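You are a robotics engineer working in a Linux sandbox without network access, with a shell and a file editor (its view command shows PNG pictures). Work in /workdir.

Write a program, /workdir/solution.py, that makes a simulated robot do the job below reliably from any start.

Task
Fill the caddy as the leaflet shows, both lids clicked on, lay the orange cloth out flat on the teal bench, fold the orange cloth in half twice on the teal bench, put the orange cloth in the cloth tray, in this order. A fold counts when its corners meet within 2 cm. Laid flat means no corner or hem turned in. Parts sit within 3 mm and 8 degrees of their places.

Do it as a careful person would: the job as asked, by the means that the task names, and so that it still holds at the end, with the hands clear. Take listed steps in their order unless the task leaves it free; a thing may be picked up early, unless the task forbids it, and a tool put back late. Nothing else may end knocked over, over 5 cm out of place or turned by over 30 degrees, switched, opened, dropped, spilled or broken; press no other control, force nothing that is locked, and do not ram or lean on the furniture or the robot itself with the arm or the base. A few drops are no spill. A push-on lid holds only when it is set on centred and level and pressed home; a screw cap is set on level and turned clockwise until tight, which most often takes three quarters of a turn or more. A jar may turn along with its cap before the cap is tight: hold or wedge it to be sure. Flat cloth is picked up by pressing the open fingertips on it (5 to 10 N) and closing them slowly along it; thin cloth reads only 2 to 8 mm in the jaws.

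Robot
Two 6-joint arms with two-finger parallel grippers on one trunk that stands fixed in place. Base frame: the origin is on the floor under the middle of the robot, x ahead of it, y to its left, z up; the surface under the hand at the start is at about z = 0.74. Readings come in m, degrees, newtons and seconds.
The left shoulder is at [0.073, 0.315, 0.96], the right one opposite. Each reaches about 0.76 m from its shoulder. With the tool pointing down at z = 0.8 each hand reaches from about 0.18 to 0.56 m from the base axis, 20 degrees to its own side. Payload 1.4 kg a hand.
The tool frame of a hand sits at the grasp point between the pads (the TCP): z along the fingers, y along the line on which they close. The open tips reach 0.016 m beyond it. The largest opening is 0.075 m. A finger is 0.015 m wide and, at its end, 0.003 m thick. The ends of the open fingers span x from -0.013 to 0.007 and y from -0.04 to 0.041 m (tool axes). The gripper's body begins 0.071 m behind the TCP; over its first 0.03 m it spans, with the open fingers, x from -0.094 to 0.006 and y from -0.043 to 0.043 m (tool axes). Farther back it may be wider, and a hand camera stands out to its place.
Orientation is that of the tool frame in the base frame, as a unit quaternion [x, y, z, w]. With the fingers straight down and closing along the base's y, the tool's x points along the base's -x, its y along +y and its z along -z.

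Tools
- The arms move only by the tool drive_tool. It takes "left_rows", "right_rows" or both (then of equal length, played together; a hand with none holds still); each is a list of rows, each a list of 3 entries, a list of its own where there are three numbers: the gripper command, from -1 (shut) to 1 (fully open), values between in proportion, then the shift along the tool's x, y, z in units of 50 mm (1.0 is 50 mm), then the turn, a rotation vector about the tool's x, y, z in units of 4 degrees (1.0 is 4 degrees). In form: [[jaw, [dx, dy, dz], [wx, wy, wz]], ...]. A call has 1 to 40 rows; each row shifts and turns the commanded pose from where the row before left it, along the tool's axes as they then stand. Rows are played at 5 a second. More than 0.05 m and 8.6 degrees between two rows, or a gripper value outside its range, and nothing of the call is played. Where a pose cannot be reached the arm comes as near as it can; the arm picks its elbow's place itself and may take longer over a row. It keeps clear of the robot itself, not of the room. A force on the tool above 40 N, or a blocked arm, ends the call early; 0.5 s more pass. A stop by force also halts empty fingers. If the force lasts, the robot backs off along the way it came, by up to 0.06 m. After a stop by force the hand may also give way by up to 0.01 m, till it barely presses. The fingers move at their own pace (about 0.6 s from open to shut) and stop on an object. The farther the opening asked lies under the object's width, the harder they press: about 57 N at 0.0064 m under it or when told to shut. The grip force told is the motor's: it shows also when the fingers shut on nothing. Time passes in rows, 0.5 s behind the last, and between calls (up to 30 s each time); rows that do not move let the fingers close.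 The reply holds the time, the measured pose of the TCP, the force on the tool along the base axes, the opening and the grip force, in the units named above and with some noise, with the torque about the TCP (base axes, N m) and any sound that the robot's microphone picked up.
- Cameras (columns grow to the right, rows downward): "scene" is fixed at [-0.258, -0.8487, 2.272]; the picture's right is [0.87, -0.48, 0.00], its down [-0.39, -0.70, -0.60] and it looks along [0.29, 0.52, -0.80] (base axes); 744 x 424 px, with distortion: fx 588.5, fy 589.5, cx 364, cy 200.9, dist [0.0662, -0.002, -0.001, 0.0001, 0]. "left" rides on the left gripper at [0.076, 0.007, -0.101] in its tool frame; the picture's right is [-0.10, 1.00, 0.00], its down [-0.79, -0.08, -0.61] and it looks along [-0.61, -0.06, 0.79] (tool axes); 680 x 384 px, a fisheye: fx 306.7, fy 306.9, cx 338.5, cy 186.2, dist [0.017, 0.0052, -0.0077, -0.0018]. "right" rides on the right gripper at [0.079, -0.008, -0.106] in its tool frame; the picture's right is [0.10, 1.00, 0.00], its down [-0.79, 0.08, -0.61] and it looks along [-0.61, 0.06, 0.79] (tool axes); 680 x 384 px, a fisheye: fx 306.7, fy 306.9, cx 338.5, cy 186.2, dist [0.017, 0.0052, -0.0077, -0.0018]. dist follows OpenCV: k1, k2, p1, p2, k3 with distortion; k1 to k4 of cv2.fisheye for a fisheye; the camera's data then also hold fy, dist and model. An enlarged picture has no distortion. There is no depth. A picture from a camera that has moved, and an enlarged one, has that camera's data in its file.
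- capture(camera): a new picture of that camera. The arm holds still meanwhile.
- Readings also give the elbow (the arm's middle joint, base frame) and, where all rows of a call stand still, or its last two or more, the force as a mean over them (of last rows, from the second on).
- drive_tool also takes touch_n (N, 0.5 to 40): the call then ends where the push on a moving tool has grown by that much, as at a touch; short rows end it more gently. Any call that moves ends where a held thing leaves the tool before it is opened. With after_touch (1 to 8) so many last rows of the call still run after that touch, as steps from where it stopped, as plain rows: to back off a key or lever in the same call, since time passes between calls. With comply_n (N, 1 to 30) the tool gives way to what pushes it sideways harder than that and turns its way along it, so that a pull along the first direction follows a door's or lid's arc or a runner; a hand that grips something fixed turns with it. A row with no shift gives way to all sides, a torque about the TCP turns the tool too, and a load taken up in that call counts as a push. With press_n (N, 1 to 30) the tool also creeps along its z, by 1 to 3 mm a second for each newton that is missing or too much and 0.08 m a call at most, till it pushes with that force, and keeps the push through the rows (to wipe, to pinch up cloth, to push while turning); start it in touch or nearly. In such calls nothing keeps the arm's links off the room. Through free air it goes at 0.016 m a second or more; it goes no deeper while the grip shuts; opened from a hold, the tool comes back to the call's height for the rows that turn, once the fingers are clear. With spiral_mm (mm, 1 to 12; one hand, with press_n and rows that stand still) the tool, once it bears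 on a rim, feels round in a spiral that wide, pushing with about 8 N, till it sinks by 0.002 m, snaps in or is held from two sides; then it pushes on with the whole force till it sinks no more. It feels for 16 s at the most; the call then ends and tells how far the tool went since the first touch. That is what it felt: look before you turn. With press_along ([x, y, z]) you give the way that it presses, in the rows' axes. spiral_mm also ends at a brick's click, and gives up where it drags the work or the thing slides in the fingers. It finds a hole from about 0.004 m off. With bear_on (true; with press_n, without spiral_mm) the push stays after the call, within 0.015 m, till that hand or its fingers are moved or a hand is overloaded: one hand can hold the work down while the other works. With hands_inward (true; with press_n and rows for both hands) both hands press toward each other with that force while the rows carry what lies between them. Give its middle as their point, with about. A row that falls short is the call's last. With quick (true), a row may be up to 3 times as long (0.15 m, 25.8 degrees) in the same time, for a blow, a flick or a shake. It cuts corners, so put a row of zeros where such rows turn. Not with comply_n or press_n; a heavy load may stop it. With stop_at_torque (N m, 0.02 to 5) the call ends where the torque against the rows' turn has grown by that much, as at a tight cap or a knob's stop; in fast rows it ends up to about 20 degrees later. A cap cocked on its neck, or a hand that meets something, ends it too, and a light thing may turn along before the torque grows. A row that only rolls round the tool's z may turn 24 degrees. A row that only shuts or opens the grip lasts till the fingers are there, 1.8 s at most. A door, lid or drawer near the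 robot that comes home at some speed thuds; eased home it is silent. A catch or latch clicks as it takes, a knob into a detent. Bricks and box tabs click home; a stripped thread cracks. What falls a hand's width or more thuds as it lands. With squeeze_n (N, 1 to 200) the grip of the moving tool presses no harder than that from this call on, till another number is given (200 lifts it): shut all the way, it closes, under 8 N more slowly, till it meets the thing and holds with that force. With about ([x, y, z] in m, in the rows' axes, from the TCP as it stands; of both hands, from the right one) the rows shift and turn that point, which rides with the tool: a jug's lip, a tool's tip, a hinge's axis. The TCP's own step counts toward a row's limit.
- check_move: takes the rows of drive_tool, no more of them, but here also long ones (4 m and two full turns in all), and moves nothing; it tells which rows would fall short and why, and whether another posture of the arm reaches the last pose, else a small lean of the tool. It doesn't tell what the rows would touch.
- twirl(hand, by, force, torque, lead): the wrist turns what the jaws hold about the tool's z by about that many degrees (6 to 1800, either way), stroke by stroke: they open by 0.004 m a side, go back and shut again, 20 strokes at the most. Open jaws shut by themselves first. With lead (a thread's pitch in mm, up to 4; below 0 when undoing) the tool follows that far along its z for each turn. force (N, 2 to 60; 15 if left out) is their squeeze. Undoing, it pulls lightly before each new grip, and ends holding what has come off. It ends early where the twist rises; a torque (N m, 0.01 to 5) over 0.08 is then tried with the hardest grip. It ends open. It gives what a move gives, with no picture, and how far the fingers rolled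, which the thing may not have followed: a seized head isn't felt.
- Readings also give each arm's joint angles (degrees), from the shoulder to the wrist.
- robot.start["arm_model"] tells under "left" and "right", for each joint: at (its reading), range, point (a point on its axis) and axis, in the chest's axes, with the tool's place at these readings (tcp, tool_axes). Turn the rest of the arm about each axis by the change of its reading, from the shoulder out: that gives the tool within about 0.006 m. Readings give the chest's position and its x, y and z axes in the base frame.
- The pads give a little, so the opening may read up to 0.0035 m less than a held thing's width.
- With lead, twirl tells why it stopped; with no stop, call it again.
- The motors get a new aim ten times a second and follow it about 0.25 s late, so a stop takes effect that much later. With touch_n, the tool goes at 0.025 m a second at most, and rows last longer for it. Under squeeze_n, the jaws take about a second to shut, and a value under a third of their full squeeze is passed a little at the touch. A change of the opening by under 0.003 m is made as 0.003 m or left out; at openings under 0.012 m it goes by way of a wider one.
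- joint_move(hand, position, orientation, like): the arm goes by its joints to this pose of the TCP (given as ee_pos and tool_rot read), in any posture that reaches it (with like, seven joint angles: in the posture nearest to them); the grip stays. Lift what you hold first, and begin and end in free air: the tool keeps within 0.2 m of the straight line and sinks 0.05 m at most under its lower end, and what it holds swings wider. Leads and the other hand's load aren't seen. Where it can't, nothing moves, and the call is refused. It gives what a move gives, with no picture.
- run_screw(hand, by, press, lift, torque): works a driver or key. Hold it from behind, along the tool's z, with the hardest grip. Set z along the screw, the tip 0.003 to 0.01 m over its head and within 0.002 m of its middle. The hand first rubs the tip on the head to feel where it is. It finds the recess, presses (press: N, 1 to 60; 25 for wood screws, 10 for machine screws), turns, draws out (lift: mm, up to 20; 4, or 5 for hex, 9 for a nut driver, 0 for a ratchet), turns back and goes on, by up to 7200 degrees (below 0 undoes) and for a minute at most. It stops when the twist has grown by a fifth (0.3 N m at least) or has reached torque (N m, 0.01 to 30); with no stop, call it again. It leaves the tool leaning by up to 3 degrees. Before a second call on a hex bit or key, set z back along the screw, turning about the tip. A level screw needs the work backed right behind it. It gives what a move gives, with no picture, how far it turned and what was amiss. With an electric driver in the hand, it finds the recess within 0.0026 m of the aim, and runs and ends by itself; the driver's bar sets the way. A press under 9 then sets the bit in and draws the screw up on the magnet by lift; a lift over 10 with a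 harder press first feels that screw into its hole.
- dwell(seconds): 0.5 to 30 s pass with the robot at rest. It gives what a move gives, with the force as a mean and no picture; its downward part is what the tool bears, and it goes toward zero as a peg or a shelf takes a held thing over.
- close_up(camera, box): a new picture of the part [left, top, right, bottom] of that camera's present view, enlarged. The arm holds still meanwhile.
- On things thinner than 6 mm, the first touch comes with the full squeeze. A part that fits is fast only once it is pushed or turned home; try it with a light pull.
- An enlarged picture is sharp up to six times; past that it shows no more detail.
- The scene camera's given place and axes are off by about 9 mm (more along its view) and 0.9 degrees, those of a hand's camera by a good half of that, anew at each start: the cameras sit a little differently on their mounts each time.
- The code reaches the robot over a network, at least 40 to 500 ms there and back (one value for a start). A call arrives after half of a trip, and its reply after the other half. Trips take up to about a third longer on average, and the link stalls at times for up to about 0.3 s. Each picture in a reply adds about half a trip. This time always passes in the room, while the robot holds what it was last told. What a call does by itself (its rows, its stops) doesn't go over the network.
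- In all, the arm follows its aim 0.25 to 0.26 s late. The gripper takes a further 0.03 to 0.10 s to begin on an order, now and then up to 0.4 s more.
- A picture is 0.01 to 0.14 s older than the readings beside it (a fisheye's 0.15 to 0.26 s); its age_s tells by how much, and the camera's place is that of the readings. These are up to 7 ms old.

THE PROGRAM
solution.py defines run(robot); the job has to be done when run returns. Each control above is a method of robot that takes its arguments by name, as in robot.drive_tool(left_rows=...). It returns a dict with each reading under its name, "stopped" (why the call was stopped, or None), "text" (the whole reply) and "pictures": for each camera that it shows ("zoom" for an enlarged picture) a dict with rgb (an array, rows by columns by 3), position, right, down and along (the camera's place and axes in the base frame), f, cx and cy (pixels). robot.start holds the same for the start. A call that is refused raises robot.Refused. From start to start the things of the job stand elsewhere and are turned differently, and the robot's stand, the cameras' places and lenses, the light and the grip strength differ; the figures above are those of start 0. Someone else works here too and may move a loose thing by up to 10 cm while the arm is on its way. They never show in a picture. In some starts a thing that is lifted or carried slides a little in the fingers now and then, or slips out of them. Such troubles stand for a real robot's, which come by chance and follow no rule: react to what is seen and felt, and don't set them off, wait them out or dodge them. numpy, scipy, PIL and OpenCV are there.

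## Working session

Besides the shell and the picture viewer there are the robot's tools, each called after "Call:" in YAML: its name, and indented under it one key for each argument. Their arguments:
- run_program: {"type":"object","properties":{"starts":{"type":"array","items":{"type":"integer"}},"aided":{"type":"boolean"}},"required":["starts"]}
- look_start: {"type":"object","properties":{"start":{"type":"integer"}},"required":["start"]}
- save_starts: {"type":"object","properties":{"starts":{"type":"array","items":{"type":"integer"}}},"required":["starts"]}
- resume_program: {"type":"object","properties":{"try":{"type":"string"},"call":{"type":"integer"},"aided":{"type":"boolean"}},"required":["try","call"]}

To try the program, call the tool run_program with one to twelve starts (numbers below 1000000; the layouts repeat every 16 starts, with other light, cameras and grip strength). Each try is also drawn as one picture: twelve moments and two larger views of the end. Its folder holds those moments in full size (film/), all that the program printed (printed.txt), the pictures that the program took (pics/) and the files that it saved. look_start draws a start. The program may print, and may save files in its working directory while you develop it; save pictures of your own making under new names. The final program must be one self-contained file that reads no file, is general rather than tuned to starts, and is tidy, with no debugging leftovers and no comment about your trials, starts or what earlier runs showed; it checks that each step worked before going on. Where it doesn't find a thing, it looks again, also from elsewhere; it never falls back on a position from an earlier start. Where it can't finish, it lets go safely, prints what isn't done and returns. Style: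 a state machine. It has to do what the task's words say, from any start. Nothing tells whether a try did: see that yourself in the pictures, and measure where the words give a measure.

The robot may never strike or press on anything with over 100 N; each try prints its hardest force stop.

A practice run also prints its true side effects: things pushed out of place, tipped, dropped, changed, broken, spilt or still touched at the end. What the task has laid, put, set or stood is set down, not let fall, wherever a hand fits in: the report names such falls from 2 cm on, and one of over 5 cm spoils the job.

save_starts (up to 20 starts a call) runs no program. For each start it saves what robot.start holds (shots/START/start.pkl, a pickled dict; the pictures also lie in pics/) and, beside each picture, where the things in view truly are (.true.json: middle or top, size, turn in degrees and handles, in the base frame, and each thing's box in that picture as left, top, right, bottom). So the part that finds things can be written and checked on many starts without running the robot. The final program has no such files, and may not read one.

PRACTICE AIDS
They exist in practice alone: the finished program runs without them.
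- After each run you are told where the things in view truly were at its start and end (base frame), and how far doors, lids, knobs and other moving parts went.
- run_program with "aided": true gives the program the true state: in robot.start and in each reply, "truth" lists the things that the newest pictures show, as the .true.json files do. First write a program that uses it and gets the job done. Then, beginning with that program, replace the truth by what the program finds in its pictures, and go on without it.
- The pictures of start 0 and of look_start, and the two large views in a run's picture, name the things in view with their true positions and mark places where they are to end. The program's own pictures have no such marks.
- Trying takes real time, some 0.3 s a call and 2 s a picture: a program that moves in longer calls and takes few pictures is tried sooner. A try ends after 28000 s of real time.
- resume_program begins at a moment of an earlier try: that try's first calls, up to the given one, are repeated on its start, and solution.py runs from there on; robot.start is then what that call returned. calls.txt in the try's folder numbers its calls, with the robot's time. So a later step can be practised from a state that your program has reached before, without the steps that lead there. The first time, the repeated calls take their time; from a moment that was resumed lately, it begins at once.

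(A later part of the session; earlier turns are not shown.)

View /workdir/v/a.png

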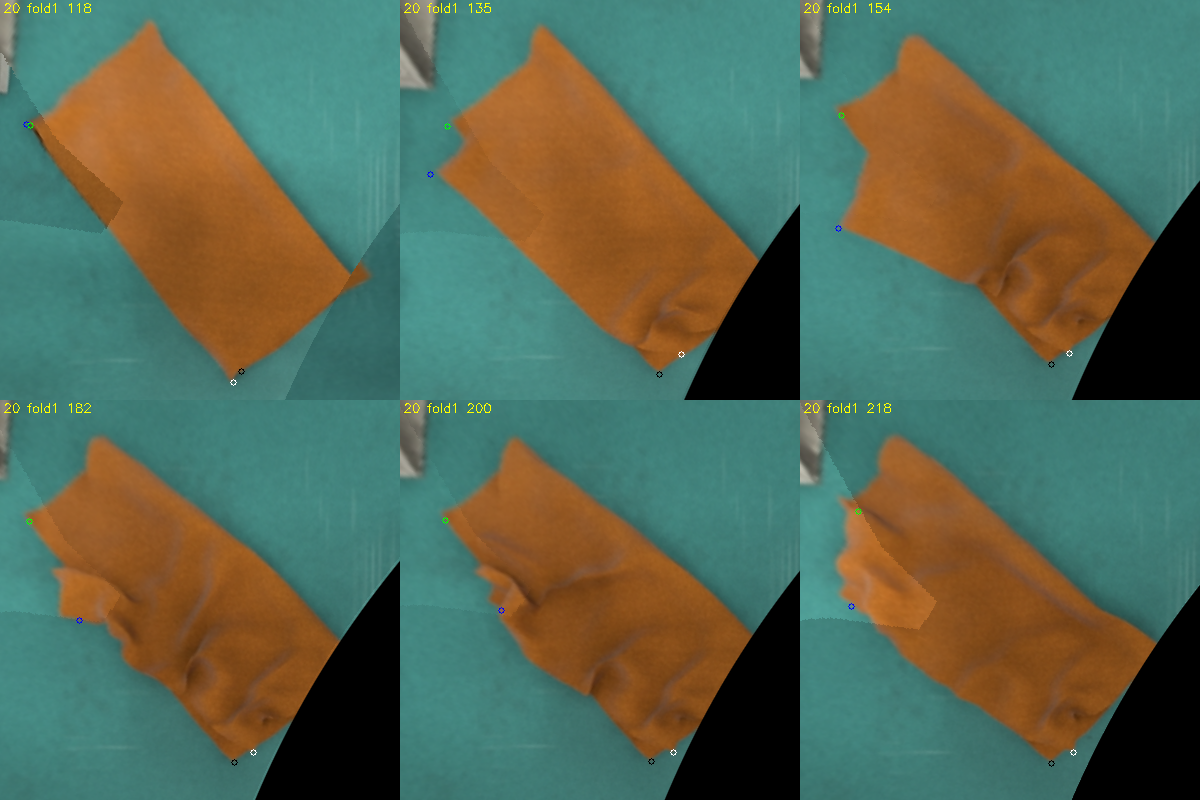

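```bash
cd /workdir; ls; ls src dev; wc -l src/*.py; cat src/build.sh
```

```text
dev
pics
runs
shots
solution.py
src
start0
tab.py
v
dev:
D.pkl
M.pkl
S.pkl
S2.pkl
a1.py
a10.py
a2.py
a3.py
a4.py
a5.py
a6.py
a7.py
a8.py
a9.py
arm0.py
c1.py
cam.py
cap.py
cap2.py
cap3.py
cap4.py
cap5.py
cap6.py
cap7.py
cap8.py
cap9.py
cf.py
cg.py
ch.py
clothA.pkl
cuts.py
dry.sh
e1.py
e2.py
e3.py
e4.py
fake.py
ff.py
fit0.py
fv.py
gap.pkl
gap.py
gap2.py
gap3.py
k1.py
kin.py
lf.py
lib.py
poses.pkl
reach.py
reachtest.py
rel.py
s1.py
s10.py
s2.py
s3.py
s4.py
s5.py
s6.py
s7.py
s8.py
s9.py
seen.py
sheet.py
show.py
top.py

src:
build.sh
dbg.py
p0_head.py
p1_arm.py
p2_picture.py
p3_survey.py
p4_hands.py
p7_cloth.py
t1.py
t2.py
t3.py
x0.py
x1.py
x2.py
x3.py
x4.py
x5.py
xc.py
   50 src/dbg.py
  134 src/p0_head.py
  348 src/p1_arm.py
  191 src/p2_picture.py
  213 src/p3_survey.py
  219 src/p4_hands.py
  189 src/p7_cloth.py
   17 src/t1.py
   17 src/t2.py
   20 src/t3.py
   23 src/x0.py
    8 src/x1.py
   11 src/x2.py
  131 src/x3.py
   31 src/x4.py
    6 src/x5.py
   45 src/xc.py
 1653 total
#!/bin/bash
cd /workdir/src; cat $(ls p[0-9]_*.py) "$@" > ../solution.py; [ $# -gt 0 ] && echo "RESUME='$R'" >> ../solution.py; python3 -c "import ast;ast.parse(open('../solution.py').read())"
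```

```bash
cd /workdir/src; cat p0_head.py p1_arm.py
```

```text
"""Fill the cleaning caddy, then flatten the cloth, fold it twice and put it in the tray."""
import itertools
import re
from collections import namedtuple
from contextlib import suppress

import cv2
import numpy as np
from scipy.linalg import block_diag
from scipy.ndimage import gaussian_filter1d
from scipy.spatial.transform import Rotation

BENCH_Z = 0.74
HANDS = ("left", "right")
OPEN = 0.075
TIP = 0.015
UP = np.array([0.0, 0.0, 1.0])


class Trouble(Exception):
    """A step did not work; the state machine decides whether to try again."""


# ------------------------------------------------------------------ geometry

Pose = namedtuple("Pose", "p R")
Stance = namedtuple("Stance", "tip yaw lean")


def vec(*parts):
    return np.hstack(parts).astype(float)


def norm(v):
    return np.linalg.norm(v, axis=-1)


def unit(v):
    v = np.asarray(v, float)
    return v / (norm(v)[..., None] + 1e-12)


def dot(a, b):
    return (a * b).sum(-1)


def cross(a, b):
    return a[..., [1, 2, 0]] * b[..., [2, 0, 1]] - a[..., [2, 0, 1]] * b[..., [1, 2, 0]]


def spun(axis, angle, v):
    """Vectors turned about unit axes."""
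    cos, sin = np.cos(angle)[..., None], np.sin(angle)[..., None]
    return v * cos + cross(axis, v) * sin + axis * dot(axis, v)[..., None] * (1 - cos)


def turn(rotvec):
    return cv2.Rodrigues(np.asarray(rotvec, float))[0]


def turn_of(matrix):
    return Rotation.from_matrix(matrix).as_rotvec()


def squared_up(matrix):
    u, _, v = np.linalg.svd(matrix)
    return u @ v


def angle_about(axis, a, b):
    return np.arctan2(dot(axis, cross(a, b)), dot(a, b) - dot(a, axis) * dot(b, axis))


def wrapped(angle):
    return (angle + np.pi) % (2 * np.pi) - np.pi


def heading(v):
    return np.degrees(np.arctan2(v[1], v[0]))


def towards(degrees):
    angle = np.radians(degrees)
    return np.stack([np.cos(angle), np.sin(angle), 0 * angle], -1)


def pointing(yaw=0.0, lean=0.0):
    """Tool axes with the jaws level: the camera looks along yaw, and the fingers lean that way."""
    yaw, lean = np.broadcast_arrays(yaw, lean)
    across = towards(yaw + 90)
    along = spun(across, -np.radians(lean), -UP)
    return np.stack([cross(across, along), across, along], -1)


def tipped(tip, yaw, lean):
    """The tool's pose with the lowest edge of its fingertips at a point."""
    rot, edge = pointing(yaw, lean), 0.006 * np.clip(np.asarray(lean) / 10, 0, 1)
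    return Pose(tip - rot[..., 2] * TIP - rot[..., 0] * edge[..., None], rot)


def stance_of(pose):
    yaw = heading(cross(pose.R[:, 1], UP))
    lean = np.degrees(np.arctan2(pose.R[:, 2] @ towards(yaw), -pose.R[2, 2]))
    return Stance(pose.p - tipped(0, yaw, lean).p, yaw, lean)


def stacked(poses):
    return Pose(*map(np.array, zip(*poses)))


def picked(poses, which):
    return Pose(poses.p[which], poses.R[which])


def shifted(pose, by):
    return Pose(pose.p + by, pose.R)


def between(a, b, part):
    return Pose(a.p + (b.p - a.p) * part, a.R @ turn(turn_of(a.R.T @ b.R) * part))


def to_world(pose, points):
    return pose.p + np.asarray(points) @ pose.R.T


def carried(poses, points):
    """Where each of several poses takes the same points."""
    return poses.p[..., None, :] + points @ np.swapaxes(poses.R, -1, -2)


def to_local(pose, points):
    return (np.asarray(points) - pose.p) @ pose.R


# ---------------------------------------------------------------------- arms

JOINTS = [0, 1, 3, 4, 5, 6]
LIMIT_MARGIN = np.radians(3.0)
HAND_MASS_CENTRE = np.array([-0.04, 0.0, -0.12])
STIFFNESS = np.array([80.0, 80.0, 80.0, 10.0, 10.0, 10.0])
BACKMOST_SHOULDER = np.radians(-26)
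LEAST_BEND = np.radians(15)
HAND_BALLS = np.array([(0, 0, 0), (-0.044, 0.035, -0.08), (-0.044, -0.035, -0.08), (-0.044, 0, -0.166),
                       (0.078, 0, -0.115)])
BALL_RADII = np.array([0.04, 0.054, 0.054, 0.078, 0.05, 0.075, 0.07, 0.075, 0.082])
PLATFORM_EDGE = np.array([0.16, 0.87])


def apart(first, second):
    """The gap between two arms, given the middles of their balls."""
    return (norm(first[..., None, :] - second[..., None, :, :]) - BALL_RADII - BALL_RADII[:, None]).min((-1, -2))


class Chain:
    """Kinematics of one arm: a turret, three parallel pitch joints and a two-axis wrist."""

    def __init__(self, model, chest):
        self.at = np.radians(model["at"])[JOINTS]
        self.low, self.high = np.radians(model["range"])[JOINTS].T
        self.points = np.array(model["point"])[JOINTS] + chest
        self.axes = unit(np.array(model["axis"])[JOINTS])
        self.tool = Pose(np.array(model["tcp"]) + chest, squared_up(np.array(model["tool_axes"]).T))
        self.wrist = self.points[5] + self.axes[5] * ((self.points[4] - self.points[5]) @ self.axes[5])
        self.radial = cross(self.axes[1], UP)
        self.base = self.points[0]
        self.upper, self.fore = (self._in_plane(link) for link in np.diff(self.points[1:4], axis=0))
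        self.low[1:3] = BACKMOST_SHOULDER, self.at[2] - np.angle(self.fore / self.upper) + LEAST_BEND

    def frames(self, q):
        """The tool's pose, and a point on and the direction of each joint's axis."""
        rot, shift, points, axes = np.eye(3), np.zeros(3), [], []
        for point, axis, angle in zip(self.points, self.axes, q - self.at):
            points.append(rot @ point + shift)
            axes.append(rot @ axis)
            step = turn(axis * angle)
            shift, rot = shift + rot @ (point - step @ point), rot @ step
        return Pose(rot @ self.tool.p + shift, rot @ self.tool.R), np.array(points), np.array(axes)

    def forward(self, q):
        return self.frames(q)[0]

    def jacobian(self, q, at=None):
        pose, points, axes = self.frames(q)
        return np.vstack([np.cross(axes, (pose.p if at is None else at) - points).T, axes.T])

    def _in_plane(self, v):
        return v[..., 2] + 1j * dot(v, self.radial)

    def links(self, q):
        """Where the elbow and the forearm's end are, for one or many sets of joint angles."""
        swing, first, second = np.moveaxis(q - self.at, -1, 0)[:3]
        elbow = spun(self.axes[1], first, self.points[2] - self.points[1]) + self.points[1] - self.base
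        end = spun(self.axes[1], first + second, self.points[3] - self.points[2]) + elbow
        return [self.base + spun(self.axes[0], swing, point) for point in (elbow, end)]

    def inverse(self, pose):
        """Elbow-up joint angles for one or many poses; beyond reach the elbow comes out straight."""
        pitch_axis, tool = self.axes[1], self.tool
        wrist = pose.p + pose.R @ to_local(tool, self.wrist) - self.base
        swing = angle_about(UP, self.radial, wrist)
        wrist, back, along = (spun(UP, -swing, v) for v in (wrist, pose.R[..., 0], pose.R[..., 2]))
        tilt_axis = np.sign(self.axes[4] @ cross(pitch_axis, tool.R[:, 2])) * unit(cross(pitch_axis, along))
        pitch = angle_about(pitch_axis, self.axes[4], tilt_axis)
        link, tool_back, tool_along, roll_axis = (spun(pitch_axis, pitch, v) for v in (
            self.points[3] - self.wrist, tool.R[:, 0], tool.R[:, 2], self.axes[5]))
        span = self._in_plane(self.base + wrist + link - self.points[1])
        cosine = (abs(self.upper) ** 2 + abs(span) ** 2 - abs(self.fore) ** 2) / (2 * abs(self.upper) * abs(span))
        elbow = abs(self.upper) * span / abs(span) * np.exp(-1j * np.arccos(np.clip(cosine, -1, 1)))
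        first, second = np.angle(elbow / self.upper), np.angle((span - elbow) / self.fore)
        tilt = angle_about(tilt_axis, tool_along, along)
        roll = angle_about(spun(tilt_axis, tilt, roll_axis), spun(tilt_axis, tilt, tool_back), back)
        q = self.at + np.stack([swing * self.axes[0][2], first, second - first, pitch - second, tilt, roll], -1)
        middle = (self.low + self.high) / 2
        return middle + wrapped(q - middle)

    def room(self, q):
        return np.minimum(q - self.low, self.high - q).min(-1)

    def refine(self, q, pose, spread=0.001):
        """Joint angles near q that fit a read pose."""
        for _ in range(2):
            now, jac = self.forward(q), self.jacobian(q)
            weight = 1 / vec([1e-4] * 3, [spread] * 3)
            miss = vec(pose.p - now.p, turn_of(pose.R @ now.R.T)) * weight
            jac = jac * weight[:, None]
            q = q + np.linalg.solve(jac.T @ jac + np.eye(6) / 0.001 ** 2, jac.T @ miss)
        return q


class Arm:
    """One arm: its readings, the pose it was last told, its friction and its calibration."""

    def __init__(self, name, start):
        self.name = name
        self.chain = Chain(start["arm_model"][name], np.array(start["chest position"]))
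        self.q = self.chain.at.copy()
        self.told = self.chain.tool
        self.jaw = self.width = start[name + "_width"]
        self.force = np.zeros(3)
        self.squeeze = 0.0
        self.drag = np.radians([[0.35, 1.1, 0.8, 0.8, 0.8, 0.8]]) * [[-1], [1]]
        self.way = np.zeros(6)
        self.astray = False
        self.errors = np.zeros(13)
        camera = Picture(start["pictures"][name]).pose
        self.mount = Pose(to_local(self.chain.tool, camera.p), self.chain.tool.R.T @ camera.R)

    def read(self, reply):
        name = self.name
        if name + "_ee_pos" not in reply:
            return
        pose = Pose(np.array(reply[name + "_ee_pos"]), Rotation.from_quat(reply[name + "_tool_rot"]).as_matrix())
        self.q = self.chain.refine(np.radians(reply[name + "_joint angles"])[JOINTS], pose)
        self.width = reply[name + "_width"]
        self.squeeze = reply[name + "_finger_force"]
        self.force = np.array(reply.get(name + "_mean force", reply[name + "_force"]))

    def error_basis(self, q, pose):
        """How the joints' true angles depend on their errors: offsets, the elbow's sag and the turret's scale."""
        chain = self.chain
        lever = pose.p + pose.R @ HAND_MASS_CENTRE - chain.links(q)[0]
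        basis = np.tile(np.eye(6, 8), q.shape[:-1] + (1, 1))
        basis[..., 2, 6] = dot(cross(lever, -UP), spun(chain.axes[0], q[..., 0] - chain.at[0], chain.axes[2]))
        basis[..., 0, 7] = q[..., 0]
        return basis

    def true_pose(self, q, errors):
        """The errors are eight of the joints, then the shift and the tilt of the arm's foot."""
        tool = self.chain.forward(q + self.error_basis(q, self.chain.forward(q)) @ errors[:8])
        foot, tilt = self.chain.base, turn(vec(errors[11:], 0))
        return Pose(foot + errors[8:11] + tilt @ (tool.p - foot), tilt @ tool.R)

    def error_jacobian(self, q):
        pose = self.chain.forward(q)
        swivel = np.cross(np.eye(3), pose.p - self.chain.base).T
        foot = np.block([[np.eye(3), swivel], [np.zeros((3, 3)), np.eye(3)]])
        return np.hstack([self.chain.jacobian(q) @ self.error_basis(q, pose), foot[:, :5]])

    @property
    def pose(self):
        return self.true_pose(self.q, self.errors)

    @property
    def stance(self):
        return stance_of(self.pose)

    def solve(self, pose):
        """The readings at which the tool truly has a pose, or each of many."""
        foot, tilt = self.chain.base, turn(vec(self.errors[11:], 0))
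        pose = Pose(foot + (pose.p - foot - self.errors[8:11]) @ tilt, tilt.T @ pose.R)
        q = self.chain.inverse(pose)
        return q - self.error_basis(q, pose) @ self.errors[:8]

    def reaches(self, pose, margin=LIMIT_MARGIN):
        return self.chain.room(self.solve(pose)) >= margin

    def balls(self, pose):
        """The middles of balls that enclose hand and forearm."""
        elbow, end = (point[..., None, :] for point in self.chain.links(self.solve(pose)))
        return np.concatenate([carried(pose, HAND_BALLS), end + (elbow - end) * [[0], [0.28], [0.56], [0.85]]], -2)

    def comfortable(self, pose, sag=0.0):
        """Whether poses are well in reach and, even if commanded that much lower, clear of the robot's platform."""
        beyond = np.maximum(self.balls(pose)[..., ::2] - PLATFORM_EDGE - [0, sag], 0)
        return self.reaches(pose, 2 * LIMIT_MARGIN) & np.all(norm(beyond) > BALL_RADII - 0.005, -1)

    def joints_for(self, pose):
        if not self.reaches(pose, 0.0):
            raise Trouble(f"the {self.name} hand cannot reach {np.round(pose.p, 3)}")
        return self.solve(pose)

    @property
    def lag(self):
        return self.chain.refine(self.chain.inverse(self.told), self.told) - self.q

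    def commands(self, path, share=1.0):
        """Joint commands that lead each moving joint by its friction."""
        lead, before, out = self.lag.clip(*self.drag), self.q, []
        for q in path:
            moving = np.abs(q - before) > np.radians(0.025)
            way = np.sign(q - before)
            drag = np.where(way > 0, self.drag[1], self.drag[0])
            lead = np.where(moving, drag * share, lead)
            self.way = np.where(moving, way, self.way)
            before = np.where(moving, q, before)
            out.append(q + lead if self.chain.room(q + lead) > 0 else q)
        return out

    def effort(self, force, point):
        """The lead of the joints that makes a point of the tool push with a force."""
        at = to_world(self.chain.forward(self.q), point)
        return self.chain.jacobian(self.q, at)[:3].T @ force / STIFFNESS

    def learn(self, before):
        """Take the lag of the joints that have just slid as their friction."""
        lag = self.lag
        for joint, moved in enumerate(self.q - before):
            if moved * self.way[joint] > np.radians(0.08) and abs(lag[joint]) < np.radians(3):
                side = int(moved > 0)
                gain = 0.8 if abs(moved) < np.radians(3) else 0.3
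                self.drag[side, joint] += gain * (lag[joint] - self.drag[side, joint])
        self.drag.sort(axis=0)


class Motion:
    """Moves the arms in true coordinates and takes pictures."""

    def __init__(self, robot):
        self.robot = robot
        self.arms = {name: Arm(name, robot.start) for name in HANDS}
        self.reply = robot.start

    def call(self, control, **arguments):
        try:
            reply = getattr(self.robot, control)(**arguments)
        except self.robot.Refused as refusal:
            raise Trouble(f"{control} was refused: {refusal}") from refusal
        for arm in self.arms.values():
            arm.read(reply)
        self.reply = reply
        return reply

    def play(self, tracks, **options):
        """Play lists of (commanded pose, opening), one for each arm. True if all of it ran."""
        count = max(len(track) for track in tracks.values())
        tracks = {arm: [(arm.told, arm.jaw)] + track + track[-1:] * (count - len(track))
                  for arm, track in tracks.items()}
        steps = {arm: [track[0]] for arm, track in tracks.items()}
        for i in range(count):
            pairs = {arm: track[i:i + 2] for arm, track in tracks.items()}
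            size = max(max(norm(b.p - a.p) / 0.049, norm(turn_of(a.R.T @ b.R)) / np.radians(8.4))
                       for (a, _), (b, _) in pairs.values())
            parts = int(size) + 1
            for arm, ((a, _), (b, jaw)) in pairs.items():
                steps[arm] += [(between(a, b, (k + 1) / parts), jaw) for k in range(parts)]
        total = len(next(iter(steps.values()))) - 1
        return all(self._drive({arm: track[i:i + 41] for arm, track in steps.items()}, options)
                   for i in range(0, total, 40))

    def _drive(self, tracks, options):
        rows = {arm.name + "_rows": [[float(np.clip(2 * jaw / OPEN - 1, -1, 1)),
                                      (to_local(a, b.p) / 0.05).round(7).tolist(),
                                      (np.degrees(turn_of(a.R.T @ b.R)) / 4).round(7).tolist()]
                                     for (a, _), (b, jaw) in zip(track, track[1:])]
                for arm, track in tracks.items()}
        reply = self.call("drive_tool", **rows, **options)
        cut = reply["stopped"] or "out of reach" in reply["text"]
        row = re.search(r"row (\d+)", reply["stopped"] or reply["text"]) if cut else None
        for arm, track in tracks.items():
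            last = min(int(row.group(1)), len(track) - 1) if row else len(track) - 1
            arm.told, arm.jaw = track[last]
            now = arm.chain.forward(arm.q)
            if "now the measured one" in reply["text"]:
                arm.told = now
            elif "row's line" in reply["text"]:
                along = unit(arm.told.p - track[last - 1][0].p)
                arm.told = shifted(arm.told, along * ((now.p - arm.told.p) @ along))
            elif cut:
                arm.told = between(track[last - 1][0], arm.told, 0.5)
            arm.astray |= bool(cut) and "now the measured one" not in reply["text"]
        return not cut

    def follow(self, paths, jaws=None, share=1.0, rest=0, **options):
        """Take the arms through lists of joint readings, one a row."""
        tracks, befores = {}, {}
        for arm, path in paths.items():
            self.regain(arm)
            jaw = arm.jaw if jaws is None else jaws
            track = [(arm.chain.forward(q), jaw) for q in arm.commands(path, share)]
            tracks[arm], befores[arm] = track + track[-1:] * rest, arm.q
        done = self.play(tracks, **options)
        if done and "press_n" not in options:
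            for arm, before in befores.items():
                arm.learn(before)
        return done

    @staticmethod
    def paces(length, step):
        """Parts of a way, one a row, that start and end gently."""
        count = int(np.ceil(length / step)) or 1
        weights = np.minimum(np.minimum(np.arange(1, count + 3), np.arange(count + 2, 0, -1)), 3.0)
        if count < 3:
            weights = np.ones(count)
        return np.cumsum(weights) / weights.sum()

    def through(self, ways, step, **options):
        """Move at an even pace through lists of joint readings, equally many for each arm."""
        knots = {arm: np.array([arm.q, *way]) for arm, way in ways.items()}
        lengths = [np.maximum(norm(np.diff([arm.chain.forward(q).p for q in way], axis=0)),
                              0.25 * np.abs(np.diff(way, axis=0)).max(1)) for arm, way in knots.items()]
        marks = vec(0, np.cumsum(np.max(lengths, 0) + 1e-6))
        parts = self.paces(marks[-1], step) * marks[-1]
        return self.follow({arm: np.column_stack([np.interp(parts, marks, joint) for joint in way.T])
                            for arm, way in knots.items()}, **options)

    def straight(self, goals, step=0.02, **options):
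        """Move the tools along straight lines, cutting past what is out of reach on the way."""
        ways = {}
        for arm, goal in goals.items():
            poses = [between(arm.pose, goal, part) for part in np.arange(1, 8) / 8]
            way = np.array([arm.q, *map(arm.solve, poses), arm.joints_for(goal)])
            known = np.flatnonzero(vec(1, arm.chain.room(way[1:]) >= 0))
            ways[arm] = np.column_stack([np.interp(range(1, 9), known, joint) for joint in way[known].T])
        return self.through(ways, step, **options)

    def settle(self, goals, within=0.0005, tries=5, point=np.zeros(3)):
        """Creep on until a point of each tool is where the goals have it."""
        for _ in range(tries):
            paths = {}
            for arm, goal in goals.items():
                now = arm.pose
                if (norm(to_world(now, point) - to_world(goal, point)) > within
                        or norm(turn_of(goal.R @ now.R.T)) > np.radians(0.2) + within * 8):
                    paths[arm] = [arm.joints_for(goal)]
            if not paths or not self.follow(paths, share=0.95, rest=1):
                return

    def regain(self, arm):
        """In free air, make sure of the commanded pose after a call that was cut short."""
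        if arm.astray:
            now, arm.astray = arm.chain.forward(arm.q), False
            with suppress(Trouble):
                self.call("joint_move", hand=arm.name, position=now.p.tolist(),
                          orientation=Rotation.from_matrix(now.R).as_quat().tolist())
                arm.told = now

    def push(self, loads, point=(0, 0, TIP), rows=3, **options):
        """Lead each tool from where it stands so that a point of it presses with a force."""
        return self.play({arm: [(arm.chain.forward(arm.q + arm.lag + arm.effort(force, point) * share), arm.jaw)
                                for share in np.arange(1, rows + 1) / rows] for arm, force in loads.items()}, **options)

    def grip(self, arms, opening, rows=1, **options):
        """Open or shut the fingers, evenly over some rows."""
        return self.play({arm: [(arm.told, jaw) for jaw in np.linspace(arm.jaw, opening, rows + 1)[1:]]
                          for arm in arms}, **options)

    def picture(self, camera, box=None):
        if box is None:
            return Picture(self.call("capture", camera=camera)["pictures"][camera])
        return Picture(self.call("close_up", camera=camera, box=[int(v) for v in box])["pictures"]["zoom"])
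```

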